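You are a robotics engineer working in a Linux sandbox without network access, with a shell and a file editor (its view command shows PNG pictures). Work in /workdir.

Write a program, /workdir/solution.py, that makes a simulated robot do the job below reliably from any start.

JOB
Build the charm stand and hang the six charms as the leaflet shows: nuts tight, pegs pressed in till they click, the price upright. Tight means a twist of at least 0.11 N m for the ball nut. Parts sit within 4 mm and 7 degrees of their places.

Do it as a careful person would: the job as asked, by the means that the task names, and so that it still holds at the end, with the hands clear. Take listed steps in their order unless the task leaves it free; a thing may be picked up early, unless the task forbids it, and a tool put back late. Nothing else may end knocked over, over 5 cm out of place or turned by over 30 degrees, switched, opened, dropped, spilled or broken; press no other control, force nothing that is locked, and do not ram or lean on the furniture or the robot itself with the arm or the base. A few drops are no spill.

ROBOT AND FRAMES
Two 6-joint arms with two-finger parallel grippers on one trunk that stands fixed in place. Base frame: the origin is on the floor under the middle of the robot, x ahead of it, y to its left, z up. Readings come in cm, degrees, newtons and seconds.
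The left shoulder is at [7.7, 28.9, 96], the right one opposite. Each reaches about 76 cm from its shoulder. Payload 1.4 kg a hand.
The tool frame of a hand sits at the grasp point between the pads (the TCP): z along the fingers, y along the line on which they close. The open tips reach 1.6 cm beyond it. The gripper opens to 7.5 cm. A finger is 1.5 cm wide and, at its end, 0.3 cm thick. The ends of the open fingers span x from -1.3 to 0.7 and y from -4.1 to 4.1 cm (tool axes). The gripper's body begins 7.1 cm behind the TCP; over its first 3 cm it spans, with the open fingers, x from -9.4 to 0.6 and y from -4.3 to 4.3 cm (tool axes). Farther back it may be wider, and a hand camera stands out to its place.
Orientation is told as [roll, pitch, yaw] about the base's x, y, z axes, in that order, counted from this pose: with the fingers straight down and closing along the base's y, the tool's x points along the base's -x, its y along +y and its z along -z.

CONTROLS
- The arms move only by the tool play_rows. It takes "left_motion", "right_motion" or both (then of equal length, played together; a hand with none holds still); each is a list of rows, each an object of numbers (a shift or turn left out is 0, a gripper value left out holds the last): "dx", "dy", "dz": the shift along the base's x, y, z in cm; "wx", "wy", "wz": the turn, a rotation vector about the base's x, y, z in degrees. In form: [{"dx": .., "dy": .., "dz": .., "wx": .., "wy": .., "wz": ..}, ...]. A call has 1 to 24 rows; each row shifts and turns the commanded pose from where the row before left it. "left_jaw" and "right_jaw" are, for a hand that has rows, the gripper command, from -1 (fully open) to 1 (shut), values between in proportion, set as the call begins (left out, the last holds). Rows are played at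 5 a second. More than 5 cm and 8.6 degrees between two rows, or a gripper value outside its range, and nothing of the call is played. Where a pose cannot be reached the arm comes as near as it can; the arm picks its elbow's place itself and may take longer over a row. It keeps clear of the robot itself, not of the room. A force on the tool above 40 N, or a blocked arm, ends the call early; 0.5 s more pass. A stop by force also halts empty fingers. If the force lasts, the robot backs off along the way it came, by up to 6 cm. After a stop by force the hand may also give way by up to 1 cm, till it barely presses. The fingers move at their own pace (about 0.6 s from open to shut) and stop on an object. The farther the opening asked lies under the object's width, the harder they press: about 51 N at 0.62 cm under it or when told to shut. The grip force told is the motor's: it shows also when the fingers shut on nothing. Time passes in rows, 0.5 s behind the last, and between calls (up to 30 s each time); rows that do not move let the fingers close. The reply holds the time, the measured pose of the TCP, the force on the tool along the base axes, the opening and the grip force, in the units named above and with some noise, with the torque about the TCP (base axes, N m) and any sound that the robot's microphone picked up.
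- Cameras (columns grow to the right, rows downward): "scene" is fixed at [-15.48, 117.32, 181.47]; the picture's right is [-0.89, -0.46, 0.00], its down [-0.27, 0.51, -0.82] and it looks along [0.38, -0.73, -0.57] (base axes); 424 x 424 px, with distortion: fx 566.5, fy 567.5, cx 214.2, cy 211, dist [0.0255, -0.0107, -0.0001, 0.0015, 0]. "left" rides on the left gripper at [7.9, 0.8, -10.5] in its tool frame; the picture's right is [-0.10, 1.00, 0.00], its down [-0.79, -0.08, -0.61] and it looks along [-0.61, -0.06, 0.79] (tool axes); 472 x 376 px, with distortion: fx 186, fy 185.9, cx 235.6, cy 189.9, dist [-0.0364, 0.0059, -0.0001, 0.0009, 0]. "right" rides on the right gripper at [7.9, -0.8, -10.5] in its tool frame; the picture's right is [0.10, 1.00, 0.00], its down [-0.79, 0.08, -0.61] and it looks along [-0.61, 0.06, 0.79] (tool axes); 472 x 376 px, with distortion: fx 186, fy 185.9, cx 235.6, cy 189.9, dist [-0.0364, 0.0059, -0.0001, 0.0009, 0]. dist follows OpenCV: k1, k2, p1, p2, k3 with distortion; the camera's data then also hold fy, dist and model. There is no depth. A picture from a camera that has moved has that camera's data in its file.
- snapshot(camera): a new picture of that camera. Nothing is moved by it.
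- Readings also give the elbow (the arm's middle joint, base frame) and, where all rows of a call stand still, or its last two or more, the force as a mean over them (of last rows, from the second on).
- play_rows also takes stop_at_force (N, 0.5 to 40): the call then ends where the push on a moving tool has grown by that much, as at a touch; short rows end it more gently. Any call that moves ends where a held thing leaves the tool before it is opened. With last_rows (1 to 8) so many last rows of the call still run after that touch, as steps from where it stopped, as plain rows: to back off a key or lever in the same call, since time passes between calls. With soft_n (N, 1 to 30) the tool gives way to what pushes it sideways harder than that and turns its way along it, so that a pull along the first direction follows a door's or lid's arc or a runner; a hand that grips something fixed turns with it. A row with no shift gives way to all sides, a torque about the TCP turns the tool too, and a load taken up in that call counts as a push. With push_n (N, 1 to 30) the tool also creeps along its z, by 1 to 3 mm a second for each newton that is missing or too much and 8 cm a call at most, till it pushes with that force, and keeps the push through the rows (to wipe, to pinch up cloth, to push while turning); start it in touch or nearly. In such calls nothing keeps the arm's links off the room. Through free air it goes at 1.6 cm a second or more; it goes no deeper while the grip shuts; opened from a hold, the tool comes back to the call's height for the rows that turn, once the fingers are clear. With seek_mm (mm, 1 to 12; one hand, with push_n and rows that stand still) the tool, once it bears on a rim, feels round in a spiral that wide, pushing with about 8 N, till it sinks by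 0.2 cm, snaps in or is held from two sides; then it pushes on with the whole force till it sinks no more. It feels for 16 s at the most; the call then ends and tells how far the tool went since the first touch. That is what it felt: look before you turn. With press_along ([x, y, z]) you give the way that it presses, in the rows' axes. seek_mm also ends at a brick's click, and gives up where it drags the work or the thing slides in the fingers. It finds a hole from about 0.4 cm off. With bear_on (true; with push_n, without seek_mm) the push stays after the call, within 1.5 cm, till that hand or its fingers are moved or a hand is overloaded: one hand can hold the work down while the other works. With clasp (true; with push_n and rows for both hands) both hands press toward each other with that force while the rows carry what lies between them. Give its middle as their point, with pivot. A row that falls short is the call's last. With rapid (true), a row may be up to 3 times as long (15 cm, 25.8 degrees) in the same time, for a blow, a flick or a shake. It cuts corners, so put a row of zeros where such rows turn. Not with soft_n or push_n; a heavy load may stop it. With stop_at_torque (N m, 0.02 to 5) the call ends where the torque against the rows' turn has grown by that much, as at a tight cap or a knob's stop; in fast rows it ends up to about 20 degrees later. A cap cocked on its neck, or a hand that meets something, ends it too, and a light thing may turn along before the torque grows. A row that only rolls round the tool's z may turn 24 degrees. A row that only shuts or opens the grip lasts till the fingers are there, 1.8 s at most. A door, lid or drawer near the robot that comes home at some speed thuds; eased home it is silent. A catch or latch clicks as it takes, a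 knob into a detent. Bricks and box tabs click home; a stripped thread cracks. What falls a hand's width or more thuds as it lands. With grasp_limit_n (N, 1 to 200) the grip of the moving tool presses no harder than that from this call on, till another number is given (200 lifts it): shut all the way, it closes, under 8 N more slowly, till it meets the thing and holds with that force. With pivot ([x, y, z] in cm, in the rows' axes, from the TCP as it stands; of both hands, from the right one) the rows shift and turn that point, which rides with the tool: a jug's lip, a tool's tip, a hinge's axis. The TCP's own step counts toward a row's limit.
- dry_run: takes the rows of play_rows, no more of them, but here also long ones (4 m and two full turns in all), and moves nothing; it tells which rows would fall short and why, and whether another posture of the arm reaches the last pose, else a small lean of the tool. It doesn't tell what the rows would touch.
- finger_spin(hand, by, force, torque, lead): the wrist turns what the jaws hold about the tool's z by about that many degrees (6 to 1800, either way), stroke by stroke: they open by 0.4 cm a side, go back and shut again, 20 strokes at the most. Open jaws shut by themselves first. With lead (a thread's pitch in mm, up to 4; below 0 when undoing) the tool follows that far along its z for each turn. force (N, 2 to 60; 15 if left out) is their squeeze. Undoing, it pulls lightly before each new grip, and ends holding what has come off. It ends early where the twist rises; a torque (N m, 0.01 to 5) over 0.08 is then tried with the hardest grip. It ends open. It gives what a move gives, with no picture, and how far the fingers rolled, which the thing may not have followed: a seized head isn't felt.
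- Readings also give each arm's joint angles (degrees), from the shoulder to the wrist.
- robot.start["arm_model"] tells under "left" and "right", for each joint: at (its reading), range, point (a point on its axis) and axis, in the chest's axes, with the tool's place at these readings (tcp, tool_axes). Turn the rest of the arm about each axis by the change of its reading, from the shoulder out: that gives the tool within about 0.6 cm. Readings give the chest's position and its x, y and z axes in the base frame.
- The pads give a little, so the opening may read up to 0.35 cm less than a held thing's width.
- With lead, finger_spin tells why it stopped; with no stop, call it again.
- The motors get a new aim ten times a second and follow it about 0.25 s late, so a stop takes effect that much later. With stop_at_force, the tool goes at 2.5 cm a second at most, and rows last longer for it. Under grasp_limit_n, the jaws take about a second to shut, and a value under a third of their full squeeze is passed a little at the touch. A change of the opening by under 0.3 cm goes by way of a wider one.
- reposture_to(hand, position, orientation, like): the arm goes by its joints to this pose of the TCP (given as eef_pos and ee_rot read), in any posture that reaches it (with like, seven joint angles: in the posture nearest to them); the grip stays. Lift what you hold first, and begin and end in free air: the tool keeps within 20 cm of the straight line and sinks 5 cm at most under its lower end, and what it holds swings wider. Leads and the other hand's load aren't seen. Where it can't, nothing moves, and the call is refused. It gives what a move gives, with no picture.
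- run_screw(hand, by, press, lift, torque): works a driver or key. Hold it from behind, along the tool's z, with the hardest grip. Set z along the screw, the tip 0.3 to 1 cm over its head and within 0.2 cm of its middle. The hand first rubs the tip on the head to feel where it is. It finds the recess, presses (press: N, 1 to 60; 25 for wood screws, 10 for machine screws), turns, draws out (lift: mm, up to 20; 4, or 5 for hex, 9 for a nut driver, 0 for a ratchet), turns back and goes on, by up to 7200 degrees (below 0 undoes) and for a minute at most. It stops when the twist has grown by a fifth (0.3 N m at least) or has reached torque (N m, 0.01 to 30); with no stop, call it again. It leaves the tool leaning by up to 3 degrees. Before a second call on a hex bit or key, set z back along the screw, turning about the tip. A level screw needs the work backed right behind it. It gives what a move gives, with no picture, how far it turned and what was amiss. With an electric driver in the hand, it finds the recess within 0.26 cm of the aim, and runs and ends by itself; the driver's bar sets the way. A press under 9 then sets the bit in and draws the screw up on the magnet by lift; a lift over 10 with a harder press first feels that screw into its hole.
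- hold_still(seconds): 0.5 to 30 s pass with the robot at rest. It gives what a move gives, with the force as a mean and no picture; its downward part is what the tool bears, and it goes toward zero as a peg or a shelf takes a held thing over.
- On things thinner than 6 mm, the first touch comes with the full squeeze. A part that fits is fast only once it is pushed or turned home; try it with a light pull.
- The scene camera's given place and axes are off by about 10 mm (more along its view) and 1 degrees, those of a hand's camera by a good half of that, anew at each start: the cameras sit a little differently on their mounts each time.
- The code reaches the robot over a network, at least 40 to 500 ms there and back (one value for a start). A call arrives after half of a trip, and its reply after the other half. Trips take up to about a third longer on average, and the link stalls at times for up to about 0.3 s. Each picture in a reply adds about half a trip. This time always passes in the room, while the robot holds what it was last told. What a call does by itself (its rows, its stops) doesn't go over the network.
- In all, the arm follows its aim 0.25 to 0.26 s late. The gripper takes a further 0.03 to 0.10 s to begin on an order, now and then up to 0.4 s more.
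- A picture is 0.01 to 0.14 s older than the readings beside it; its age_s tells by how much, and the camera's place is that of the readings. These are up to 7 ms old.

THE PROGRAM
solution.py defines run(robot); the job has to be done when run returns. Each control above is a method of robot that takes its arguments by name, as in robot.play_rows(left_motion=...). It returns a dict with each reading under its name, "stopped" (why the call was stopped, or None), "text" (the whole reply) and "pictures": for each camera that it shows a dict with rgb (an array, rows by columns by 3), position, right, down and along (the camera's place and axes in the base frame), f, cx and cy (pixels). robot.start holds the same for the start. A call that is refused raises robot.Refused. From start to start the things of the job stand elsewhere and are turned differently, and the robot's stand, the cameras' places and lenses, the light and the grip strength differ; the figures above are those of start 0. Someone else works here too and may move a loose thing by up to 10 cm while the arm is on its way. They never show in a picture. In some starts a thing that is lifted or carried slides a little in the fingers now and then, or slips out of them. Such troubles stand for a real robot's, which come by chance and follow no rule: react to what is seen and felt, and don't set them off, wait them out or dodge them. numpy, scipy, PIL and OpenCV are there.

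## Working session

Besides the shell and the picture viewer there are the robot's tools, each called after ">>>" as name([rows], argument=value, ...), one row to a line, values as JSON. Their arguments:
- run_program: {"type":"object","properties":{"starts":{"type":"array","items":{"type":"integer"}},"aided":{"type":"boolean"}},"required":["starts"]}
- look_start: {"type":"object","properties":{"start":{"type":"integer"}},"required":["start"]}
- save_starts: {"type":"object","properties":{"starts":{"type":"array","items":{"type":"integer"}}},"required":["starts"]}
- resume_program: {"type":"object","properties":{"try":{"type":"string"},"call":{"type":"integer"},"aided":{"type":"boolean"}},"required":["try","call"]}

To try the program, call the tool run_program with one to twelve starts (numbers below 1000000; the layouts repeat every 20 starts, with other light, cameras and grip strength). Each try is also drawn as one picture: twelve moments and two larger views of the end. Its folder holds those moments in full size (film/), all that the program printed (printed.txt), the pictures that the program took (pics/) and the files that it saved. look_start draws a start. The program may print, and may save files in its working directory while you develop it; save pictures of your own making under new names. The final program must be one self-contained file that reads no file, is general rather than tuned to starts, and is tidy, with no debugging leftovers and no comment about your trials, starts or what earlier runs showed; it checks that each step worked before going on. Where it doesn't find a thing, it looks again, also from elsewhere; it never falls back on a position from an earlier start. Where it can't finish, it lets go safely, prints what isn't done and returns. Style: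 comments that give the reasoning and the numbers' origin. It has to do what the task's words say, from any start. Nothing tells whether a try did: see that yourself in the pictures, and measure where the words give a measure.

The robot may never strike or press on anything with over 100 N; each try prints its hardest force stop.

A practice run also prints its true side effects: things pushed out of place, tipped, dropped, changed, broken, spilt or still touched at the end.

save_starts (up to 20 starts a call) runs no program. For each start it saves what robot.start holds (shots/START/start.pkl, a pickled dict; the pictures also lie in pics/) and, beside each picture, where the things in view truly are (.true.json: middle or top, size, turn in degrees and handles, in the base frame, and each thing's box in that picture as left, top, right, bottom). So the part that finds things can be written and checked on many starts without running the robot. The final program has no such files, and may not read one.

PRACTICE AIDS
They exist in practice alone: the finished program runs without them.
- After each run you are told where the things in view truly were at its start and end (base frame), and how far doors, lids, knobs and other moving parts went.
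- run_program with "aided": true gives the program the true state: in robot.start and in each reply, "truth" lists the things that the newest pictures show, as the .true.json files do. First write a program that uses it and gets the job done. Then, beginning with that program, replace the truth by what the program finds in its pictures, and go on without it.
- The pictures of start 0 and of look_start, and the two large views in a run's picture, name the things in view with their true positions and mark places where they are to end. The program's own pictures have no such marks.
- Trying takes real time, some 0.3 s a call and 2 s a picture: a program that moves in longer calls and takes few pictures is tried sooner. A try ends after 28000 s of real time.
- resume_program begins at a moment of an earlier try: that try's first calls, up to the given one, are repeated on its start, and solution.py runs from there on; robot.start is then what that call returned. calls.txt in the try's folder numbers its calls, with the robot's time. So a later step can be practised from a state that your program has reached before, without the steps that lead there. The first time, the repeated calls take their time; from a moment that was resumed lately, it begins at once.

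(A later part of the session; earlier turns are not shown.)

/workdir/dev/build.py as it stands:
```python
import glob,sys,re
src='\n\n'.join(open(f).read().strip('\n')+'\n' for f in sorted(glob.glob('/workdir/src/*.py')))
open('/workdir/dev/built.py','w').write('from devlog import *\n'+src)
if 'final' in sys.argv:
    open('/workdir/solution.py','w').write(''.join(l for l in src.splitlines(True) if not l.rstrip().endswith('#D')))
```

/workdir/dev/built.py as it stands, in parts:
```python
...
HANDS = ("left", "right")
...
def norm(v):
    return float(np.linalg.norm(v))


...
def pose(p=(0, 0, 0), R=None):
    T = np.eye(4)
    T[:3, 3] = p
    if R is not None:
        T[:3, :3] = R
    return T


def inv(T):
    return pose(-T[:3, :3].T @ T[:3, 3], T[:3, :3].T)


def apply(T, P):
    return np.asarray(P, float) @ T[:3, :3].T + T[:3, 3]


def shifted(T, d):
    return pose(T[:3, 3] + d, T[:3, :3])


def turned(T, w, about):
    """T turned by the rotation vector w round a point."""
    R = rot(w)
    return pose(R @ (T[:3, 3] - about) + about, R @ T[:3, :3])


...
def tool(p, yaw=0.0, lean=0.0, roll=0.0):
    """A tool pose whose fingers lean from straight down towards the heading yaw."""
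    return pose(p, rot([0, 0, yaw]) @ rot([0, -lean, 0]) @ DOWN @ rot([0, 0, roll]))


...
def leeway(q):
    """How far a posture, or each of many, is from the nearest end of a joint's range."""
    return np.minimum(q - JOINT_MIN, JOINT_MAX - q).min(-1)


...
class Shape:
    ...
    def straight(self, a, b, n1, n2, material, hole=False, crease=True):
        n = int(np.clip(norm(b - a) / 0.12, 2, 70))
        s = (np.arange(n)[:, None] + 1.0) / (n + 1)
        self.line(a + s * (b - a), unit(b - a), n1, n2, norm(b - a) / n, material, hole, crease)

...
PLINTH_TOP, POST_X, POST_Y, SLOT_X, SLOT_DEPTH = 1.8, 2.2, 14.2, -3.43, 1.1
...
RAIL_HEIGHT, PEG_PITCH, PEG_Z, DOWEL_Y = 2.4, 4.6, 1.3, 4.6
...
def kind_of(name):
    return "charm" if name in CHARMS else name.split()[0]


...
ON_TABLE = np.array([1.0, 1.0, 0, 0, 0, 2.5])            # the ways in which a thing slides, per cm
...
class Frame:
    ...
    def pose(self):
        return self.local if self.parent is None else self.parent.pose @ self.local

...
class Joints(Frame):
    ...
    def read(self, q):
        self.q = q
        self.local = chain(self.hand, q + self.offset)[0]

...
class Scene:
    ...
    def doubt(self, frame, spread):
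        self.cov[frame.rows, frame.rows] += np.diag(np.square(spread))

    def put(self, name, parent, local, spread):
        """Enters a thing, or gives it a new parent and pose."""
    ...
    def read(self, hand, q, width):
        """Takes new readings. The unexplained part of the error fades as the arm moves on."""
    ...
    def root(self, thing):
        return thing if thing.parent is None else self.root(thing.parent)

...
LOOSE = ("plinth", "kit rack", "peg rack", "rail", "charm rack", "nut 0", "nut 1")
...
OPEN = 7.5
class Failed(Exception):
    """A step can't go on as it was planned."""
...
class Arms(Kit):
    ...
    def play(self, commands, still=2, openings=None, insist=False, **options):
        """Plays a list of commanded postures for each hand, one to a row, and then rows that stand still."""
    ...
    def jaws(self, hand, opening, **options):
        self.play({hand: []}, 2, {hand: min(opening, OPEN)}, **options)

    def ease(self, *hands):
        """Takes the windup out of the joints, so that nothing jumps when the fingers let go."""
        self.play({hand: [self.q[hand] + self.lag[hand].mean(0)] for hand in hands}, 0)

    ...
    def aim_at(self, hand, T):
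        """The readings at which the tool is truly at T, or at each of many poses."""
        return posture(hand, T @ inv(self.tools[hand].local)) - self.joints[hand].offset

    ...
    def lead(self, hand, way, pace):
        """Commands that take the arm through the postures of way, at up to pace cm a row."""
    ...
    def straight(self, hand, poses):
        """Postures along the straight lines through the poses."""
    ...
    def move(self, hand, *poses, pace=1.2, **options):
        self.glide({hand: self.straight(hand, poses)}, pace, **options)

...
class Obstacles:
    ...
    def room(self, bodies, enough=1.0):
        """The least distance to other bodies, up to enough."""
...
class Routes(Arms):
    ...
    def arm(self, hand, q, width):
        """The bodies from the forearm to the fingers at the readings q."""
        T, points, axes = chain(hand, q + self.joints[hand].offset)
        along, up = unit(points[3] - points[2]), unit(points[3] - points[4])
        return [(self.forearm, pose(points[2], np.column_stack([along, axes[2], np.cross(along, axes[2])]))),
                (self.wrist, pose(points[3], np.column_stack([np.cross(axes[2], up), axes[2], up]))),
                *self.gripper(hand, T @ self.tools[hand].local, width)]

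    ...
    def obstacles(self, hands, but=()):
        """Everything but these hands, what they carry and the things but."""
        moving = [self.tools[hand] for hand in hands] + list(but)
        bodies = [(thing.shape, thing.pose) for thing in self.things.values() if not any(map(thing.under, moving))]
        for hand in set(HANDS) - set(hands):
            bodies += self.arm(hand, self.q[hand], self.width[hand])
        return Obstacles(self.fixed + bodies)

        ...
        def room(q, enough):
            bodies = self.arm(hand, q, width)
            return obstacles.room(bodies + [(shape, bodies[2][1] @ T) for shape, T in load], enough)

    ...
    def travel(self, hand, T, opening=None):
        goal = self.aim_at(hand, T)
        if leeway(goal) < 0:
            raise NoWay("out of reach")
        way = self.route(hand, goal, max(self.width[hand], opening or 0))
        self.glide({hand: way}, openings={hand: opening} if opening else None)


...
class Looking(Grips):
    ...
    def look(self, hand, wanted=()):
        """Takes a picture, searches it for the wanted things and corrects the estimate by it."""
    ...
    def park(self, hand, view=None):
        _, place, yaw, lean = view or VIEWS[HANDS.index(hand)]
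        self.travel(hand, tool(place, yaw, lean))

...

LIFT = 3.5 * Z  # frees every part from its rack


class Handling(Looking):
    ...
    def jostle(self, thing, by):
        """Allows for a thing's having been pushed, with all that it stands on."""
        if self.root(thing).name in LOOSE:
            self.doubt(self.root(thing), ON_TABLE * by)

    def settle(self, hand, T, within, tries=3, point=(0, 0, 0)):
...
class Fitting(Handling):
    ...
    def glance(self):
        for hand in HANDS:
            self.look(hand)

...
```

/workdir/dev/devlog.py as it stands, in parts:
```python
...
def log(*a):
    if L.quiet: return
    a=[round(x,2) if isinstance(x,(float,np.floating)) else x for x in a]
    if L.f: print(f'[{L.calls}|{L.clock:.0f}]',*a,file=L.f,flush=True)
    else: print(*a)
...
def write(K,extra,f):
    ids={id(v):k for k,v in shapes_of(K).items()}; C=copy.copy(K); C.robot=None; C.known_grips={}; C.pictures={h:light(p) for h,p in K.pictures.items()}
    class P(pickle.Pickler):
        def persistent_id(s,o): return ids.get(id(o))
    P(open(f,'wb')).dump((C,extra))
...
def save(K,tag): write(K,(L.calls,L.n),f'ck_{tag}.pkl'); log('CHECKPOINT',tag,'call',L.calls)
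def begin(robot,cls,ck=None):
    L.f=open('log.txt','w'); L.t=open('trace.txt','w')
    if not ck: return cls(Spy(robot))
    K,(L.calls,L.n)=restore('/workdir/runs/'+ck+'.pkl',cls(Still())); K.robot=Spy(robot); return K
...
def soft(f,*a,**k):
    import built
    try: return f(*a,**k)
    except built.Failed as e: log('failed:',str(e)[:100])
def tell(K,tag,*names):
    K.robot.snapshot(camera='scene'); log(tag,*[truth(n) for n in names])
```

>>> resume_program(try="016_start2", call=141, aided=true)

```text
start 2: the program ran to its end; ended at 290 s after 54 calls; force stops 0; side effects: cs nut1 is still touched; picture: runs/022_start2/film.png
truly, at the start (base frame, cm): stand plinth middle [59.2, -4.7, 74.9], turned -90.0 degrees; stand post middle [66.0, 27.4, 83.5], turned -90.0 degrees; stand post middle [66.0, 20.4, 83.5], turned -90.0 degrees; peg rail middle [37.0, -8.1, 75.2], turned -89.0 degrees; star charm middle [56.8, -34.4, 77.8], turned -90.0 degrees; flower charm middle [47.8, -28.8, 77.9], turned -90.0 degrees; cloud charm middle [65.8, -34.4, 77.5], turned -90.0 degrees; butterfly charm middle [56.8, -28.8, 77.8], turned -90.0 degrees; tree charm middle [47.8, -34.4, 77.8], turned -90.0 degrees; house charm middle [65.8, -28.8, 77.8], turned -90.0 degrees; header sign middle [57.5, 24.0, 77.9], turned -90.0 degrees; price board middle [49.5, 24.0, 77.7], turned -90.0 degrees; ball nut middle [39.2, 21.5, 75.2], turned -31.0 degrees; ball nut middle [39.4, 12.0, 75.2], turned -87.0 degrees; charm peg middle [48.5, 6.8, 75.8], turned -92.0 degrees; charm peg middle [48.3, 2.7, 75.8], turned -92.0 degrees
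truly, at the end (base frame, cm): stand plinth middle [59.1, -4.4, 74.9], turned -90.0 degrees; stand post middle [61.3, 9.6, 83.0], turned -90.0 degrees; stand post middle [61.3, -18.8, 82.9], turned 90.0 degrees; peg rail middle [61.4, -4.8, 89.6], turned -90.0 degrees; star charm middle [56.8, -34.4, 77.8], turned -90.0 degrees; flower charm middle [47.8, -28.8, 77.9], turned -90.0 degrees; cloud charm middle [65.8, -34.4, 77.5], turned -90.0 degrees; butterfly charm middle [56.8, -28.8, 77.8], turned -90.0 degrees; tree charm middle [47.8, -34.4, 77.8], turned -90.0 degrees; house charm middle [65.8, -28.8, 77.8], turned -90.0 degrees; header sign middle [57.5, 24.0, 77.9], turned -90.0 degrees; price board middle [49.5, 24.0, 77.7], turned -90.0 degrees; ball nut middle [39.2, 21.5, 75.2], turned -31.0 degrees; ball nut middle [61.4, 9.3, 92.5], turned -94.0 degrees; charm peg middle [48.5, 6.8, 75.8], turned -92.0 degrees; charm peg middle [48.3, 2.7, 75.8], turned -92.0 degrees
```

```bash
cd /workdir; cat runs/022_start2/log.txt | cut -c1-220
```

```text
[141|0] PLAN nut 0 left [-0.75  0.    2.12] [ 0.77  0.   -0.64] None
[143|246] LOOK 45 left peg1:0.27/11 peg2:0.50/12 peg3:0.55/11 peg4:0.42/19 peg5:0.40/15
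[145|247] LOOK 46 left peg0:0.54/13 peg1:0.44/16 peg2:0.58/19 peg3:0.27/26 peg5:0.00/7
[146|249]   at grip [-0.11 -0.13 -0.02] [0.08 0.28 0.09]
[147|251]   clasp nut 0 left 2.3 of 2.6
[149|252] LOOK 47 left peg0:0.56/9 peg3:0.50/16 peg4:0.33/15 nut0:1.00/26
[149|252] left [[-0.63 -0.17 -0.76  1.31]
 [-0.26  0.97 -0.    0.  ]
 [ 0.73  0.2  -0.65  1.92]
 [ 0.    0.    0.    1.  ]]
[151|256] LOOK 48 left nut0:0.95/22
[153|261] LOOK 49 right nut0:1.00/11
[155|263] LOOK 50 left nut0:0.88/26
[156|263] LOOK 51 right nut0:1.00/10
[156|263] CHECKPOINT nut call 156
[156|263]     line [-0.09  0.04 -0.  ] [-0.12]
[157|265]     line [-0.11  0.   -0.  ] [0.03]
[158|266]     line [-0.06 -0.05 -0.  ] [0.03]
[159|267]     line [-0.05  0.01 -0.  ] [0.04]
[160|267] LOOK 52 left nut0:1.00/25
[161|267] LOOK 53 right nut0:1.00/10
[162|267] lined [(39.2, 21.5, 75.2, -31.0, 0), (61.5, 9.5, 93.0, -93.0, 2)] [(61.4, 9.5, 82.9, -90.0, 0), (61.3, -18.9, 82.9, 89.0, 0)]
[162|267] [[ 0.   -0.01  0.39]]
[164|269] LOOK 54 left nut0:0.74/23
[165|269] LOOK 55 right nut0:0.89/9
[166|269] dipped [(39.2, 21.5, 75.2, -31.0, 0), (61.6, 9.2, 92.5, -93.0, 1)] [(61.5, 9.4, 82.9, -90.0, 1), (61.3, -19.0, 82.9, 89.0, 1)]
[166|269] [[ 0.08 -0.13 -0.24]]
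[166|269] CHECKPOINT dip0 call 166
[167|270]     line [ 0.09 -0.12  0.  ] [-0.62]
[168|271]     line [ 0.07 -0.12  0.  ] [-0.6]
[169|272]     line [ 0.03 -0.23 -0.  ] [0.]
[170|273]     line [-0.02 -0.35 -0.  ] [0.02]
[171|274]     line [-0.03 -0.38 -0.  ] [-0.01]
[172|275]     line [-0.03 -0.39 -0.  ] [-0.01]
[173|276]     line [ 0.01 -0.34 -0.  ] [0.01]
[174|277]     line [ 0.04 -0.09  0.  ] [0.08]
[175|277]    surprise plinth 5.4 9.62 19.05
[175|277] LOOK 56 left plinth:0.00/11 nut0:0.92/25
[176|277]    surprise plinth 5.22 11.66 11.63
[176|277] LOOK 57 right nut0:0.86/7
[177|277] lined [(39.2, 21.5, 75.2, -31.0, 0), (61.6, 9.1, 93.1, -96.0, 2)] [(61.5, 9.5, 83.6, -91.0, 2), (61.3, -18.9, 82.9, 89.0, 2)]
[177|277] [[ 0.01 -0.44  0.35]]
[179|279] LOOK 58 left nut0:0.70/23
[180|279]    surprise plinth 16.69 20.69 4.7
[180|279] LOOK 59 right nut0:0.78/9
[181|279] dipped [(39.2, 21.5, 75.2, -31.0, 0), (61.7, 9.1, 92.5, -95.0, 2)] [(61.5, 9.4, 82.9, -91.0, 2), (61.3, -18.9, 82.9, 89.0, 2)]
[181|279] [[ 0.09  0.11 -0.26]]
[181|279] CHECKPOINT dip1 call 181
[182|281]     line [-0.04  0.15 -0.  ] [-0.59]
[183|282]     line [-0.06  0.14 -0.  ] [-0.59]
[184|283]     line [-0.19  0.29 -0.  ] [0.14]
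[185|284]     line [-0.23  0.09 -0.  ] [-0.59]
[186|285]     line [-0.11  0.06 -0.  ] [-0.08]
[187|286]     line [-0.09  0.02 -0.  ] [-0.17]
[188|286]    surprise plinth 7.16 13.23 13.69
[188|286] LOOK 60 left plinth:0.00/6 nut0:0.88/25
[189|286]    surprise plinth 6.46 16.5 7.01
[189|286] LOOK 61 right nut0:1.00/9
[190|286] lined [(39.2, 21.5, 75.2, -31.0, 0), (61.5, 9.2, 92.9, -94.0, 2)] [(61.4, 9.5, 83.3, -89.0, 2), (61.3, -18.8, 82.9, 89.0, 1)]
[190|286] [[ 0.02 -0.16  0.11]]
[192|288] LOOK 62 left nut0:0.60/25
[193|288] LOOK 63 right nut0:0.56/9
[194|288] dipped [(39.2, 21.5, 75.2, -31.0, 0), (61.6, 9.2, 92.5, -94.0, 2)] [(61.4, 9.5, 82.9, -90.0, 2), (61.3, -18.8, 82.9, 90.0, 1)]
[194|288] [[ 0.06 -0.2  -0.23]]
[194|288] CHECKPOINT dip2 call 194
```

```bash
cd /workdir; cat > solution.py <<'E'
import sys; sys.path.insert(0,'/workdir/dev')
from built import *
@guarded
def run(robot):
    K=begin(robot,Fitting,'022_start2/ck_dip0'); n='nut 0'; h='left'
    K.ease(h)
    c=K[n].pose[:3,3]; T=K.tools[h].pose
    ok=[a for a in range(-120,121,5) if leeway(K.aim_at(h,turned(T,a*Z,c)))>4]
    log(ok,K.q[h]); a0,a1=min(max(ok),35),max(min(ok),-35)
    K.jaws(h,3.6); tell(K,'open','nut','post','plinth'); now=0; drop=0
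    def arc(a,b,**k): K.move(h,*[shifted(turned(T,x*Z,c),-drop*Z) for x in np.linspace(a,b,8)[1:]],**k)
    for i in range(16):
        arc(now,a0,pace=3,openings={h:3.6}); K.jaws(h,0)
        arc(a0,a1,pace=2,free=False); now=a1
        tell(K,f'stroke {i}','nut','post','plinth'); log('    ',K.q[h]-K.aim_at(h,shifted(turned(T,a1*Z,c),-drop*Z)),K.robot.last['left_moment'],K.robot.last['left_contact_force'])
        K.ease(h); K.jaws(h,3.6); drop=min(.65,drop+.05)
        save(K,f's{i}')
E
```

```text
(no output)
```

>>> resume_program(try="022_start2", call=166, aided=true)

```text
start 2: the program ran to its end; ended at 461 s after 99 calls; force stops 0; side effects: none; picture: runs/023_start2/film.png
truly, at the start (base frame, cm): stand plinth middle [59.2, -4.7, 74.9], turned -90.0 degrees; stand post middle [66.0, 27.4, 83.5], turned -90.0 degrees; stand post middle [66.0, 20.4, 83.5], turned -90.0 degrees; peg rail middle [37.0, -8.1, 75.2], turned -89.0 degrees; star charm middle [56.8, -34.4, 77.8], turned -90.0 degrees; flower charm middle [47.8, -28.8, 77.9], turned -90.0 degrees; cloud charm middle [65.8, -34.4, 77.5], turned -90.0 degrees; butterfly charm middle [56.8, -28.8, 77.8], turned -90.0 degrees; tree charm middle [47.8, -34.4, 77.8], turned -90.0 degrees; house charm middle [65.8, -28.8, 77.8], turned -90.0 degrees; header sign middle [57.5, 24.0, 77.9], turned -90.0 degrees; price board middle [49.5, 24.0, 77.7], turned -90.0 degrees; ball nut middle [39.2, 21.5, 75.2], turned -31.0 degrees; ball nut middle [39.4, 12.0, 75.2], turned -87.0 degrees; charm peg middle [48.5, 6.8, 75.8], turned -92.0 degrees; charm peg middle [48.3, 2.7, 75.8], turned -92.0 degrees
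truly, at the end (base frame, cm): stand plinth middle [58.4, -4.8, 74.9], turned -87.0 degrees; stand post middle [60.0, 9.5, 82.9], turned -90.0 degrees; stand post middle [61.2, -18.9, 82.9], turned 93.0 degrees; peg rail middle [60.6, -4.7, 89.5], turned -88.0 degrees; star charm middle [56.8, -34.4, 77.8], turned -90.0 degrees; flower charm middle [47.8, -28.8, 77.9], turned -90.0 degrees; cloud charm middle [65.8, -34.4, 77.5], turned -90.0 degrees; butterfly charm middle [56.8, -28.8, 77.8], turned -90.0 degrees; tree charm middle [47.8, -34.4, 77.8], turned -90.0 degrees; house charm middle [65.8, -28.8, 77.8], turned -90.0 degrees; header sign middle [57.5, 24.0, 77.9], turned -90.0 degrees; price board middle [49.5, 24.0, 77.7], turned -90.0 degrees; ball nut middle [39.2, 21.5, 75.2], turned -31.0 degrees; ball nut middle [60.0, 9.5, 92.2], turned 145.0 degrees; charm peg middle [48.5, 6.8, 75.8], turned -92.0 degrees; charm peg middle [48.3, 2.7, 75.8], turned -92.0 degrees
```

```bash
cd /workdir; grep -v CHECKP runs/023_start2/log.txt | sed 's/(39.2, 21.5, 75.2, -31.0, 0), //' | cut -c1-220
```

```text
[167|270] [-90, -85, -80, -75, -70, -65, -60, -55, -50, -45, -40, -35, -30, -25, -20, -15, -10, -5, 0, 5, 10, 15, 20] [ 27.29  42.39  66.42  24.98 121.04  34.75]
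[169|271] open [(61.4, 9.5, 92.4, -93.0, 0)] [(61.4, 9.5, 82.9, -90.0, 0), (61.3, -18.9, 82.9, 89.0, 0)] [(59.1, -4.7, 74.9, -90.0, 0)]
[173|280] stroke 0 [(61.5, 9.4, 92.5, -147.0, 0)] [(61.4, 9.5, 82.9, -93.0, 0), (61.3, -18.9, 82.9, 89.0, 0)] [(59.1, -4.7, 74.9, -90.0, 0)]
[173|280]      [ 0.03  0.23  0.41 -0.16  0.05  0.2 ] [0.04, 0.07, 0.05] [2.7, -1.6, -0.5]
[179|292] stroke 1 [(61.3, 9.5, 92.4, 160.0, 0)] [(61.3, 9.5, 82.9, -93.0, 0), (61.3, -18.9, 82.9, 89.0, 0)] [(59.1, -4.7, 74.9, -90.0, 0)]
[179|292]      [-0.12  0.02  0.44  0.02 -0.47  0.32] [0.02, -0.01, 0.02] [1.7, -1.1, -0.1]
[185|304] stroke 2 [(61.3, 9.5, 92.4, 106.0, 0)] [(61.3, 9.5, 82.9, -93.0, 0), (61.3, -18.9, 82.9, 89.0, 0)] [(59.1, -4.7, 74.9, -90.0, 0)]
[185|304]      [-0.06  0.05  0.54 -0.19 -0.3   0.34] [0.0, 0.07, 0.03] [2.7, -2.6, -0.2]
[191|316] stroke 3 [(61.2, 9.5, 92.4, 53.0, 0)] [(61.2, 9.5, 82.9, -93.0, 0), (61.3, -18.9, 82.9, 89.0, 0)] [(59.0, -4.7, 74.9, -90.0, 0)]
[191|316]      [-0.1   0.12  0.58 -0.   -0.59  0.35] [0.0, -0.04, 0.09] [2.6, -1.4, 0.4]
[197|328] stroke 4 [(61.2, 9.5, 92.5, 1.0, 1)] [(61.1, 9.5, 83.0, -92.0, 1), (61.3, -18.9, 82.9, 90.0, 0)] [(58.9, -4.7, 74.9, -89.0, 0)]
[197|328]      [-0.02  0.02  0.73 -0.12 -0.31  0.14] [-0.04, 0.06, 0.09] [3.3, -1.3, -0.5]
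[203|340] stroke 5 [(61.1, 9.6, 92.4, -52.0, 0)] [(61.0, 9.5, 82.9, -92.0, 0), (61.3, -18.9, 82.9, 90.0, 0)] [(58.9, -4.7, 74.9, -89.0, 0)]
[203|340]      [-0.17  0.08  0.7  -0.1  -0.74  0.25] [-0.02, 0.0, 0.03] [3.0, -1.6, 0.7]
[209|351] stroke 6 [(60.9, 9.5, 92.4, -104.0, 0)] [(60.8, 9.5, 82.9, -92.0, 0), (61.3, -18.9, 82.9, 90.0, 0)] [(58.8, -4.7, 74.9, -89.0, 0)]
[209|351]      [-0.02  0.    0.8  -0.04 -0.66  0.48] [-0.06, 0.04, 0.02] [2.3, -1.5, -0.1]
[215|364] stroke 7 [(60.8, 9.5, 92.3, -157.0, 0)] [(60.8, 9.5, 82.9, -92.0, 0), (61.3, -18.9, 82.9, 91.0, 0)] [(58.8, -4.7, 74.9, -89.0, 0)]
[215|364]      [-0.04  0.12  0.62 -0.07 -0.67  0.45] [-0.03, 0.03, 0.01] [2.2, -2.1, 0.2]
[221|375] stroke 8 [(60.8, 9.5, 92.3, 150.0, 0)] [(60.7, 9.5, 82.9, -92.0, 0), (61.3, -18.9, 82.9, 91.0, 0)] [(58.8, -4.7, 74.9, -89.0, 0)]
[221|375]      [-0.13  0.06  0.65  0.05 -0.96  0.35] [-0.04, 0.02, 0.06] [1.7, -1.6, 0.0]
[227|387] stroke 9 [(60.6, 9.5, 92.3, 97.0, 0)] [(60.6, 9.5, 82.9, -92.0, 0), (61.3, -18.8, 82.9, 91.0, 0)] [(58.8, -4.7, 74.9, -89.0, 0)]
[227|387]      [-0.02 -0.23  1.21 -0.44 -0.76  0.45] [-0.02, 0.04, 0.02] [3.3, -2.1, -1.1]
[233|399] stroke 10 [(60.7, 9.6, 92.3, 45.0, 0)] [(60.7, 9.6, 82.9, -91.0, 0), (61.3, -18.8, 82.9, 91.0, 0)] [(58.8, -4.7, 74.9, -89.0, 0)]
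[233|399]      [-0.09  0.01  0.96 -0.19 -0.78  0.24] [0.02, 0.0, 0.05] [3.2, -1.6, -0.8]
[239|411] stroke 11 [(60.6, 9.6, 92.3, -5.0, 0)] [(60.6, 9.5, 82.9, -91.0, 0), (61.3, -18.8, 82.9, 91.0, 0)] [(58.7, -4.7, 74.9, -89.0, 0)]
[239|411]      [-0.03  0.06  0.66  0.15 -0.77  0.43] [-0.06, -0.03, 0.02] [2.6, -1.7, -0.2]
[245|423] stroke 12 [(60.5, 9.5, 92.3, -58.0, 0)] [(60.5, 9.5, 82.9, -91.0, 0), (61.3, -18.8, 82.9, 92.0, 0)] [(58.7, -4.7, 74.9, -88.0, 0)]
[245|423]      [-0.07  0.07  0.84 -0.09 -1.1   0.59] [-0.08, -0.04, 0.01] [2.3, -1.2, -1.5]
[251|435] stroke 13 [(60.2, 9.8, 92.4, -110.0, 1)] [(60.2, 9.6, 83.0, -90.0, 1), (61.2, -18.7, 82.9, 92.0, 1)] [(58.5, -4.8, 74.9, -88.0, 0)]
[251|435]      [-0.14 -0.28  1.57 -0.78 -0.81  0.57] [-0.06, -0.04, 0.05] [2.5, -1.4, -0.2]
[257|447] stroke 14 [(60.1, 9.7, 92.3, -163.0, 1)] [(60.1, 9.6, 82.9, -90.0, 1), (61.2, -18.8, 82.9, 92.0, 1)] [(58.5, -4.8, 74.9, -88.0, 0)]
[257|447]      [-0.17  0.09  0.86  0.05 -1.26  0.68] [-0.11, -0.04, 0.07] [3.0, -1.8, 0.4]
[263|459] stroke 15 [(60.1, 9.7, 92.2, 144.0, 0)] [(60.0, 9.6, 82.9, -90.0, 1), (61.3, -18.8, 82.9, 92.0, 1)] [(58.4, -4.8, 74.9, -87.0, 0)]
[263|459]      [-0.04 -0.23  1.35 -0.3  -0.96  0.61] [-0.1, -0.02, 0.05] [1.8, -2.4, 0.2]
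```

```bash
cd /workdir
tail -2 runs/023_start2/log.txt; cat > solution.py <<'E'
import sys; sys.path.insert(0,'/workdir/dev')
from built import *
@guarded
def run(robot):
    K=begin(robot,Fitting,'023_start2/ck_s15'); n='nut 0'; h='left'
    K.jaws(h,4.4); K.put(n,K['rail'],pose((0,POST_Y,RAIL_HEIGHT+.35)),[.03,.03,.1,0,0,0]); K.jostle(K['rail'],1); K.glance()
    def grip(yaw): return tool(apply(K[n].pose,(0,0,1.2)),yaw,48)@pose((-.15,0,-1.0))
    ok=[a for a in range(-150,121,5) if leeway(K.aim_at(h,grip(a)))>4]; log(ok)
    a0,a1=max(ok),min(ok); now=math.degrees(math.atan2(*K.tools[h].pose[1::-1,2]))
    def arc(a,b,opening,wait,**k):
        way=K.straight(h,[grip(x) for x in np.linspace(a,b,12)[1:]]); cmd,_=K.lead(h,way,5)
        K.play({h:[K.command[h]]*wait+cmd},1,{h:opening},**k)
    for i in range(16):
        arc(now,a0,4.4,2); K.look(h); K.move(h,grip(a0)); K.jaws(h,0,grasp_limit_n=8); w=K.width[h]
        soft(arc,a0,a1,0,0,stop_at_torque=0.15); now=math.degrees(math.atan2(*K.tools[h].pose[1::-1,2]))
        r=K.robot.last
        tell(K,f'stroke {i}','nut','post','plinth'); log('    ',now,w,r['left_finger_force'],K.q[h]-K.aim_at(h,grip(a1)),r['left_moment'],r['left_contact_force'],K[n].local[:3,3])
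        K.ease(h); K.doubt(K[n],[0,0,.03,0,0,0]); K.jostle(K['rail'],.2); save(K,f's{i}')
E
```

```text
[263|459]      [-0.04 -0.23  1.35 -0.3  -0.96  0.61] [-0.1, -0.02, 0.05] [1.8, -2.4, 0.2]
[265|461] CHECKPOINT s15 call 265
```

>>> resume_program(try="023_start2", call=265, aided=true)

```text
start 2: the program ran to its end; ended at 706 s after 115 calls; force stops 0; side effects: none; picture: runs/024_start2/film.png
truly, at the start (base frame, cm): stand plinth middle [59.2, -4.7, 74.9], turned -90.0 degrees; stand post middle [66.0, 27.4, 83.5], turned -90.0 degrees; stand post middle [66.0, 20.4, 83.5], turned -90.0 degrees; peg rail middle [37.0, -8.1, 75.2], turned -89.0 degrees; star charm middle [56.8, -34.4, 77.8], turned -90.0 degrees; flower charm middle [47.8, -28.8, 77.9], turned -90.0 degrees; cloud charm middle [65.8, -34.4, 77.5], turned -90.0 degrees; butterfly charm middle [56.8, -28.8, 77.8], turned -90.0 degrees; tree charm middle [47.8, -34.4, 77.8], turned -90.0 degrees; house charm middle [65.8, -28.8, 77.8], turned -90.0 degrees; header sign middle [57.5, 24.0, 77.9], turned -90.0 degrees; price board middle [49.5, 24.0, 77.7], turned -90.0 degrees; ball nut middle [39.2, 21.5, 75.2], turned -31.0 degrees; ball nut middle [39.4, 12.0, 75.2], turned -87.0 degrees; charm peg middle [48.5, 6.8, 75.8], turned -92.0 degrees; charm peg middle [48.3, 2.7, 75.8], turned -92.0 degrees
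truly, at the end (base frame, cm): stand plinth middle [57.3, -5.3, 74.9], turned -80.0 degrees; stand post middle [57.0, 9.1, 82.9], turned -80.0 degrees; stand post middle [61.9, -18.9, 82.9], turned 100.0 degrees; peg rail middle [59.5, -5.0, 89.5], turned -80.0 degrees; star charm middle [56.8, -34.4, 77.8], turned -90.0 degrees; flower charm middle [47.8, -28.8, 77.9], turned -90.0 degrees; cloud charm middle [65.8, -34.4, 77.5], turned -90.0 degrees; butterfly charm middle [56.8, -28.8, 77.8], turned -90.0 degrees; tree charm middle [47.8, -34.4, 77.8], turned -90.0 degrees; house charm middle [65.8, -28.8, 77.8], turned -90.0 degrees; header sign middle [57.5, 24.0, 77.9], turned -90.0 degrees; price board middle [49.5, 24.0, 77.7], turned -90.0 degrees; ball nut middle [39.2, 21.5, 75.2], turned -31.0 degrees; ball nut middle [57.0, 9.1, 91.9], turned 0.0 degrees; charm peg middle [47.7, -9.9, 75.8], turned -91.0 degrees; charm peg middle [47.6, -14.1, 75.8], turned -91.0 degrees
```

```bash
cd /workdir; grep -v "CHECKP\|LOOK" runs/024_start2/log.txt | sed 's/(39.2, 21.5, 75.2, -31.0, 0), //' | grep -v "stops so far: [0-9]*$" | cut -c1-220
```

```text
[268|462] [-75, -70, -65, -60, -55, -50, -45, -40, -35, -30, -25, -20, -15, -10, -5, 0, 5, 10, 15, 20, 25, 30, 35, 40]
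[274|475] stroke 0 [(60.1, 9.9, 92.2, 36.0, 1)] [(60.0, 9.7, 82.9, -89.0, 1), (61.2, -18.7, 82.9, 93.0, 1)] [(58.4, -4.8, 74.9, -87.0, 0)]
[274|475]      -75.07 2.42 7.7 [-0.35  0.95 -0.91  0.61  0.15 -0.02] [0.01, -0.09, 0.03] [-3.9, 0.2, -1.6] [ 0.04 14.21  2.8 ]
[281|489] stroke 1 [(60.2, 9.6, 92.2, -82.0, 1)] [(60.1, 9.6, 82.9, -89.0, 1), (61.2, -18.8, 82.9, 93.0, 0)] [(58.4, -4.8, 74.9, -87.0, 0)]
[281|489]      -75.04 2.45 5.4 [-0.5   0.56 -1.86  0.79 -1.24  0.17] [0.01, -0.07, 0.04] [-4.8, 0.3, -0.2] [ 0.04 14.21  2.79]
[288|505] stroke 2 [(60.0, 10.0, 92.1, 172.0, 2)] [(59.9, 9.8, 82.9, -89.0, 2), (61.2, -18.6, 82.9, 93.0, 1)] [(58.3, -4.8, 74.9, -87.0, 0)]
[288|505]      -75.04 2.42 9.5 [-0.2   0.48 -0.13  0.48  0.57 -0.22] [0.03, -0.04, 0.03] [-3.6, 0.0, -0.4] [ 0.06 14.21  2.75]
[295|520] stroke 3 [(59.9, 10.1, 92.1, 59.0, 2)] [(59.7, 9.8, 82.9, -88.0, 2), (61.2, -18.6, 82.9, 93.0, 1)] [(58.2, -4.7, 74.9, -87.0, 0)]
[295|520]      -75.19 2.5 10.8 [-0.2   0.68 -0.53  0.75  0.46 -0.26] [0.01, -0.09, 0.05] [-3.8, -0.4, -1.3] [ 0.07 14.21  2.72]
[302|535] stroke 4 [(59.9, 10.0, 92.2, -54.0, 2)] [(59.6, 9.8, 83.0, -87.0, 2), (61.2, -18.6, 82.9, 94.0, 1)] [(58.1, -4.7, 74.9, -86.0, 0)]
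[302|535]      -74.86 2.38 9.4 [-0.21  0.46 -0.42  0.35  0.32  0.09] [0.05, -0.08, 0.03] [-4.4, -0.4, -0.9] [ 0.08 14.21  2.69]
[309|550] stroke 5 [(59.7, 10.4, 92.1, -165.0, 3)] [(59.5, 10.0, 82.9, -87.0, 3), (61.2, -18.4, 82.9, 94.0, 2)] [(58.1, -4.7, 74.9, -86.0, 0)]
[309|550]      -75.04 2.5 10.9 [-0.39  1.74 -2.26  1.67  0.68 -0.58] [0.04, -0.05, 0.08] [-1.6, -1.1, -0.8] [ 0.08 14.22  2.64]
[316|565] stroke 6 [(59.6, 10.5, 92.0, 82.0, 3)] [(59.4, 10.0, 82.9, -86.0, 3), (61.2, -18.3, 82.9, 94.0, 2)] [(58.0, -4.6, 74.9, -86.0, 0)]
[316|565]      -74.41 2.38 9.0 [-0.36  0.43 -0.26  0.14  0.61  0.01] [0.02, -0.1, 0.05] [-4.5, 0.6, -2.0] [ 0.09 14.22  2.61]
[323|580] stroke 7 [(59.4, 10.5, 92.0, -21.0, 3)] [(59.3, 10.1, 82.9, -86.0, 3), (61.2, -18.3, 82.9, 94.0, 2)] [(58.0, -4.6, 74.9, -86.0, 0)]
[323|580]      -74.72 2.42 7.7 [-0.26 -0.08 -0.33 -0.51 -0.92  0.05] [0.0, -0.04, 0.05] [-3.3, 0.4, 1.5] [ 0.1  14.23  2.58]
[330|596] stroke 8 [(59.5, 10.4, 92.0, -138.0, 3)] [(59.3, 10.0, 82.9, -87.0, 3), (61.2, -18.3, 82.9, 94.0, 2)] [(58.0, -4.6, 74.9, -86.0, 0)]
[330|596]      -74.66 2.42 10.0 [-0.51  0.83 -0.97  0.74  0.41 -0.  ] [0.03, -0.11, 0.09] [-4.4, -0.4, -0.4] [ 0.1  14.23  2.55]
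[337|611] stroke 9 [(58.1, 9.7, 92.0, -138.0, 3)] [(58.7, 9.7, 82.9, -86.0, 3), (61.0, -18.6, 82.9, 94.0, 1)] [(58.0, -4.6, 74.9, -86.0, 0)]
[337|611]      -74.59 0.0 24.2 [-0.47  1.24 -1.7   1.11  0.61 -0.13] [0.04, -0.02, 0.04] [-3.8, -0.7, -0.5] [ 0.11 14.24  2.51]
[344|627] stroke 10 [(56.9, 7.7, 91.9, -138.0, 0)] [(56.9, 7.7, 82.9, -81.0, 0), (61.6, -20.3, 82.9, 99.0, 0)] [(57.1, -6.7, 74.9, -81.0, 0)]
[344|627]      -75.46 0.0 28.0 [-0.45  0.6  -0.28  0.88  0.11  0.33] [0.01, -0.03, 0.03] [-4.4, -0.1, -1.7] [ 0.11 14.23  2.49]
[351|642] stroke 11 [(62.1, 7.8, 91.9, -149.0, 0)] [(62.1, 7.9, 82.9, -91.0, 0), (61.3, -20.5, 82.9, 89.0, 0)] [(59.5, -6.2, 74.9, -91.0, 0)]
[351|642]      -75.59 0.0 18.0 [-0.34  0.99 -0.53  1.08  0.45  0.64] [0.01, -0.05, 0.0] [-3.6, 0.6, -0.7] [ 0.11 14.23  2.49]
[358|659] stroke 12 [(60.4, 9.4, 91.9, 94.0, 1)] [(60.4, 9.3, 82.9, -90.0, 1), (61.7, -19.1, 82.9, 92.0, 0)] [(58.9, -5.1, 74.9, -88.0, 0)]
[358|659]      -74.59 2.47 7.9 [-0.47  0.81 -1.68  0.67 -0.3  -0.29] [0.0, -0.04, 0.01] [-3.7, -0.3, 0.5] [ 0.11 14.23  2.5 ]
[365|673] stroke 13 [(60.2, 9.6, 91.9, -7.0, 1)] [(60.1, 9.5, 82.9, -87.0, 1), (61.6, -19.0, 82.9, 94.0, 1)] [(58.7, -5.0, 74.9, -86.0, 0)]
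[365|673]      -75.13 2.45 7.9 [-0.47  0.97 -1.85  1.07 -0.58 -0.1 ] [0.0, -0.09, 0.05] [-3.5, -1.0, -0.9] [ 0.1  14.24  2.48]
[368|679]    surprise kit rack 8.99 14.87 18.37
[372|689] stroke 14 [(58.8, 9.2, 91.9, -6.0, 3)] [(59.3, 9.3, 82.9, -86.0, 3), (61.7, -19.0, 82.9, 94.0, 0)] [(58.6, -5.0, 74.9, -86.0, 0)]
[372|689]      -74.9 0.0 27.5 [-0.66  0.37  0.01  0.72  0.44 -0.3 ] [0.01, -0.02, 0.08] [-3.3, 0.6, -1.6] [ 0.1  14.24  2.43]
[379|705] stroke 15 [(57.0, 9.1, 91.9, 0.0, 0)] [(57.0, 9.1, 82.9, -80.0, 0), (61.9, -18.9, 82.9, 100.0, 0)] [(57.3, -5.3, 74.9, -80.0, 0)]
[379|705]      -75.75 0.0 39.7 [-0.59  1.5  -2.2   2.21 -0.11 -0.11] [0.0, -0.05, 0.0] [-4.4, -0.7, 0.0] [ 0.1  14.24  2.43]
```

```bash
cd /workdir; grep CHECKP runs/024_start2/log.txt | sed -n '9p;14p'; cat > src/80_nuts.py <<'E'
# ---------------------------------------------------------------- the nuts
# The studs are too far off for the fingers to point down at them, so finger_spin is of no use.
# The hand lies nearly level instead and swings round the stud like a spanner.

NUT_MIDDLE, NUT_WIDTH = 1.1 * Z, 2.6
PITCH, THREAD = 0.1, 0.6  # an M6 thread, and how far the nut goes on it


class Nuts(Fitting):
    """Screws the nuts down."""

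    def spanner(self, name, yaw):
        return tool(apply(self[name].pose, NUT_MIDDLE), yaw, 80) @ pose((-0.05, 0, -0.2))

    def sweep(self, name):
        """The hand and the two headings of the widest swing round a nut."""
        others, best = self.obstacles(HANDS), (0, None, 0, 0)
        for hand in HANDS:
            run = []
            for yaw in range(-130, 131, 5):
                q = self.aim_at(hand, self.spanner(name, yaw))
                run = run + [yaw] if leeway(q) > 12 and others.room(self.arm(hand, q, OPEN)[:3], 2) > 1.5 else []
                if len(run) > best[0]:
                    best = len(run), hand, run[-1], run[0]
        count, hand, first, last = best
        if count < 4:
            raise Failed("out of reach")
        spare = max(first - last - 100, 0) / 2
        return hand, first - spare, last + spare

    def swing(self, hand, T, angle, about, opening, **options):
        """Turns the hand, from about T, round an upright line; first the fingers go to that opening."""
        way = self.straight(hand, [turned(T, share * angle * Z, about) for share in np.linspace(0.1, 1, 10)])
        wait = [self.command[hand]] * (opening != self.opening[hand])
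        self.play({hand: wait + self.lead(hand, way, 4.5)[0]}, 1, {hand: opening}, **options)
E
python3 - <<'E'
s=open('/workdir/src/70_handling.py').read()
s=s.replace('''        if self.root(thing).name in LOOSE:
            self.doubt(self.root(thing), ON_TABLE * by)
''','''        root = self.root(thing)
        if root.name in LOOSE:
            self.doubt(root, ON_TABLE * by)
        # The posts are a loose fit, so the frame sways by up to 3 degrees.
        for part in self.things.values():
            if part.parent is root and root.name == "plinth" and thing is not root and kind_of(part.name) in SWAY:
                self.doubt(part, SWAY[kind_of(part.name)] * min(by, 0.3))
''').replace('''LIFT = 3.5 * Z  # frees every part from its rack
''','''LIFT = 3.5 * Z  # frees every part from its rack
SWAY = {"post": np.array([0.1, 0.1, 0.1, 4, 4, 6]), "rail": np.array([1, 1, 0.1, 4, 0.5, 2])}
''').replace('[1, 1, 0.1, 4, 0.5, 2]','[1, 1, 0.1, 0.5, 4, 2]')
open('/workdir/src/70_handling.py','w').write(s)
E
python3 dev/build.py; cat > solution.py <<'E'
import sys; sys.path.insert(0,'/workdir/dev')
from built import *
@guarded
def run(robot):
    K=begin(robot,Nuts,'024_start2/ck_s8'); n='nut 0'; h='left'
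    K.jaws(h,4.6,grasp_limit_n=200); K.move(h,K.tools[h].pose@pose(-4*Z)); K.jostle(K['rail'],.5); K.glance(); K.park('right')
    h,a0,a1=K.sweep(n); log(h,a0,a1)
    K.travel(h,K.spanner(n,a1)@pose(-4*Z)); K.look(h); K.move(h,K.spanner(n,a1)); now=a1
    for i in range(9):
        c=apply(K[n].pose,NUT_MIDDLE)
        K.swing(h,K.spanner(n,now),a0-now,c,4.6); K.jostle(K['rail'],.15); K.look(h); c=apply(K[n].pose,NUT_MIDDLE)
        off=apply(inv(K.spanner(n,a0)),K.tools[h].pose[:3,3])
        if norm(off)>.3: K.move(h,K.spanner(n,a0))
        K.jaws(h,0,grasp_limit_n=10); w=K.width[h]; T=K.tools[h].pose; T=shifted(T,T[:3,1]*(T[:3,1]@(c-T[:3,3])))
        soft(K.swing,h,T,a1-a0,c,0,stop_at_torque=0.15); now=math.degrees(math.atan2(*K.tools[h].pose[1::-1,2]))
        r=K.robot.last
        tell(K,f'stroke {i}','nut','post','plinth'); log('    ',off,now,w,K.width[h],r['left_finger_force'],K.q[h]-K.aim_at(h,turned(T,(a1-a0)*Z,c)),r['left_moment'],r['left_contact_force'],K[n].local[:3,3])
        K.ease(h); save(K,f's{i}')
        if i<2: K.jaws(h,4.6); K.jostle(K['rail'],.15); K.look(h)
E
```

```text
[331|597] CHECKPOINT s8 call 331
[366|674] CHECKPOINT s13 call 366
```

>>> resume_program(try="024_start2", call=331, aided=true)

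```text
start 2: the program ran to its end; ended at 734 s after 78 calls; force stops 0; side effects: cs nut1 is still touched; picture: runs/025_start2/film.png
truly, at the start (base frame, cm): stand plinth middle [59.2, -4.7, 74.9], turned -90.0 degrees; stand post middle [66.0, 27.4, 83.5], turned -90.0 degrees; stand post middle [66.0, 20.4, 83.5], turned -90.0 degrees; peg rail middle [37.0, -8.1, 75.2], turned -89.0 degrees; star charm middle [56.8, -34.4, 77.8], turned -90.0 degrees; flower charm middle [47.8, -28.8, 77.9], turned -90.0 degrees; cloud charm middle [65.8, -34.4, 77.5], turned -90.0 degrees; butterfly charm middle [56.8, -28.8, 77.8], turned -90.0 degrees; tree charm middle [47.8, -34.4, 77.8], turned -90.0 degrees; house charm middle [65.8, -28.8, 77.8], turned -90.0 degrees; header sign middle [57.5, 24.0, 77.9], turned -90.0 degrees; price board middle [49.5, 24.0, 77.7], turned -90.0 degrees; ball nut middle [39.2, 21.5, 75.2], turned -31.0 degrees; ball nut middle [39.4, 12.0, 75.2], turned -87.0 degrees; charm peg middle [48.5, 6.8, 75.8], turned -92.0 degrees; charm peg middle [48.3, 2.7, 75.8], turned -92.0 degrees
truly, at the end (base frame, cm): stand plinth middle [65.6, -4.9, 74.9], turned -82.0 degrees; stand post middle [65.6, 9.5, 82.9], turned -82.0 degrees; stand post middle [69.6, -18.7, 82.9], turned 98.0 degrees; peg rail middle [67.4, -4.6, 89.7], turned -82.0 degrees; star charm middle [56.8, -34.4, 77.8], turned -90.0 degrees; flower charm middle [47.8, -28.8, 77.9], turned -90.0 degrees; cloud charm middle [65.8, -34.4, 77.5], turned -90.0 degrees; butterfly charm middle [56.8, -28.8, 77.8], turned -90.0 degrees; tree charm middle [47.8, -34.4, 77.8], turned -90.0 degrees; house charm middle [65.8, -28.8, 77.8], turned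 -90.0 degrees; header sign middle [57.5, 24.0, 77.9], turned -90.0 degrees; price board middle [49.5, 24.0, 77.7], turned -90.0 degrees; ball nut middle [39.2, 21.5, 75.2], turned -31.0 degrees; ball nut middle [65.3, 9.6, 91.9], turned -129.0 degrees; charm peg middle [48.3, 6.8, 75.8], turned -95.0 degrees; charm peg middle [48.3, 2.7, 75.8], turned -92.0 degrees
```

```bash
cd /workdir; grep -v "LOOK" runs/025_start2/log.txt | sed 's/(39.2, 21.5, 75.2, -31.0, 0), //' | grep -v "stops so far: [0-9]*$" | cut -c1-220
```

```text
[336|605] left 30.0 -70.0
[345|624] stroke 0 [(60.1, 9.4, 91.9, 132.0, 2)] [(60.2, 9.7, 82.9, -78.0, 2), (67.1, -17.8, 82.9, 104.0, 2)] [(61.6, -4.3, 74.9, -76.0, 0)]
[345|624]      [ 0.34 -0.9   0.08] -69.13 2.38 2.38 9.4 [-0.69  0.95 -1.79  0.98  0.58 -0.36] [0.0, -0.08, 0.03] [-2.2, -0.4, 0.8] [ 0.07 14.22  2.51]
[346|625] CHECKPOINT s0 call 346
[354|638] stroke 1 [(59.8, 9.5, 91.9, 43.0, 1)] [(59.8, 9.7, 82.9, -75.0, 1), (67.2, -17.7, 82.9, 105.0, 1)] [(61.3, -4.4, 74.9, -75.0, 0)]
[354|638]      [ 0.44  0.3  -0.06] -67.75 2.4 2.38 9.3 [-0.63  0.19 -0.45  0.39  1.37 -0.04] [0.02, -0.11, 0.08] [-3.3, 0.4, 1.2] [ 0.07 14.22  2.51]
[355|639] CHECKPOINT s1 call 355
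[363|655] stroke 2 [(60.1, 10.5, 91.9, -46.0, 1)] [(60.0, 10.4, 82.9, -77.0, 1), (66.6, -17.3, 82.9, 104.0, 2)] [(61.3, -4.1, 74.9, -76.0, 0)]
[363|655]      [ 0.51 -0.31 -0.1 ] -69.24 2.4 2.38 9.2 [-0.36  0.34 -0.89  0.97  0.09 -0.37] [-0.02, -0.07, 0.08] [-2.4, 0.2, 0.2] [ 0.07 14.22  2.51]
[364|656] CHECKPOINT s2 call 364
[366|660]    surprise plinth 4.72 9.55 33.92
[370|670] stroke 3 [(62.0, 11.7, 91.9, -114.0, 1)] [(61.9, 11.6, 82.9, -87.0, 1), (63.7, -16.7, 82.9, 95.0, 2)] [(60.7, -2.7, 74.9, -85.0, 0)]
[370|670]      [ 0.75  0.29 -1.29] -68.24 2.38 2.38 12.9 [-0.64  0.5  -1.23  0.18  0.92 -0.32] [-0.14, -0.13, 0.15] [-2.1, -0.4, 0.8] [ 0.07 14.22  2.51]
[371|671] CHECKPOINT s3 call 371
[373|676]    surprise plinth 5.23 16.6 18.19
[377|685] stroke 4 [(62.4, 11.7, 91.9, -110.0, 1)] [(62.5, 11.5, 82.9, -84.0, 1), (66.0, -16.7, 82.9, 98.0, 3)] [(62.2, -3.0, 74.9, -82.0, 0)]
[377|685]      [ 0.7   0.85 -1.03] -69.88 2.33 2.26 7.8 [ 0.06  0.37 -0.62 -0.6   0.09  0.54] [0.04, -0.05, 0.07] [-2.7, -0.9, 1.6] [ 0.08 14.22  2.51]
[378|686] CHECKPOINT s4 call 378
[380|690]    surprise plinth 9.97 17.84 14.76
[384|700] stroke 5 [(63.9, 11.3, 91.8, -128.0, 0)] [(63.9, 11.2, 82.9, -87.0, 0), (65.8, -17.1, 82.9, 95.0, 3)] [(62.8, -3.2, 74.9, -85.0, 0)]
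[384|700]      [ 0.71  0.53 -0.72] -69.01 2.33 2.26 9.7 [-0.17  0.41 -1.01  0.02  0.87  0.15] [-0.09, -0.08, 0.19] [-2.7, -1.0, 0.1] [ 0.08 14.22  2.5 ]
[385|701] CHECKPOINT s5 call 385
[387|706]    surprise plinth 2.47 13.93 28.1
[390|712]   !! play_rows stopped in row 5 (left hand): the torque grew by the amount asked; the commanded pose is now the measured one
[391|713] failed: stopped in row 5 (left hand): the torque grew by the amount asked; the commanded pose is now the mea
[392|713] stroke 6 [(65.4, 9.9, 91.9, -127.0, 1)] [(65.6, 9.7, 82.9, -80.0, 1), (70.7, -18.3, 82.9, 101.0, 3)] [(66.2, -4.8, 74.9, -79.0, 0)]
[392|713]      [ 0.75  1.11 -1.53] 8.71 2.4 2.5 11.9 [ 21.22 -11.07  24.61 -24.39  97.1   29.58] [0.05, -0.01, 0.1] [-0.1, 0.5, 0.2] [ 0.09 14.23  2.49]
[393|714] CHECKPOINT s6 call 393
[398|722]   !! play_rows stopped in row 6 (left hand): the torque grew by the amount asked; the commanded pose is now the measured one
[399|723] failed: stopped in row 6 (left hand): the torque grew by the amount asked; the commanded pose is now the mea
[400|723] stroke 7 [(65.7, 9.3, 91.9, -125.0, 0)] [(65.7, 9.3, 83.0, -79.0, 0), (71.1, -18.5, 82.9, 100.0, 2)] [(66.1, -5.0, 74.9, -80.0, 0)]
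[400|723]      [ 0.68 -0.52 -0.05] 4.89 2.4 2.47 11.2 [ 20.55 -11.98  26.6  -26.53  93.24  27.05] [0.02, -0.01, 0.01] [0.5, 0.2, 0.0] [ 0.09 14.23  2.49]
[401|724] CHECKPOINT s7 call 401
[406|732]   !! play_rows stopped in row 4 (left hand): the torque grew by the amount asked; the commanded pose is now the measured one
[407|733] failed: stopped in row 4 (left hand): the torque grew by the amount asked; the commanded pose is now the mea
[408|733] stroke 8 [(65.3, 9.6, 91.9, -129.0, 2)] [(65.6, 9.5, 82.9, -82.0, 2), (69.6, -18.7, 82.9, 98.0, 1)] [(65.6, -4.9, 74.9, -82.0, 0)]
[408|733]      [ 0.66 -0.42  0.08] 12.91 2.4 2.47 10.0 [ 22.85 -10.21  22.7  -22.73 103.39  30.52] [0.08, 0.01, 0.07] [0.2, -0.6, 0.1] [ 0.09 14.23  2.49]
[409|734] CHECKPOINT s8 call 409
```

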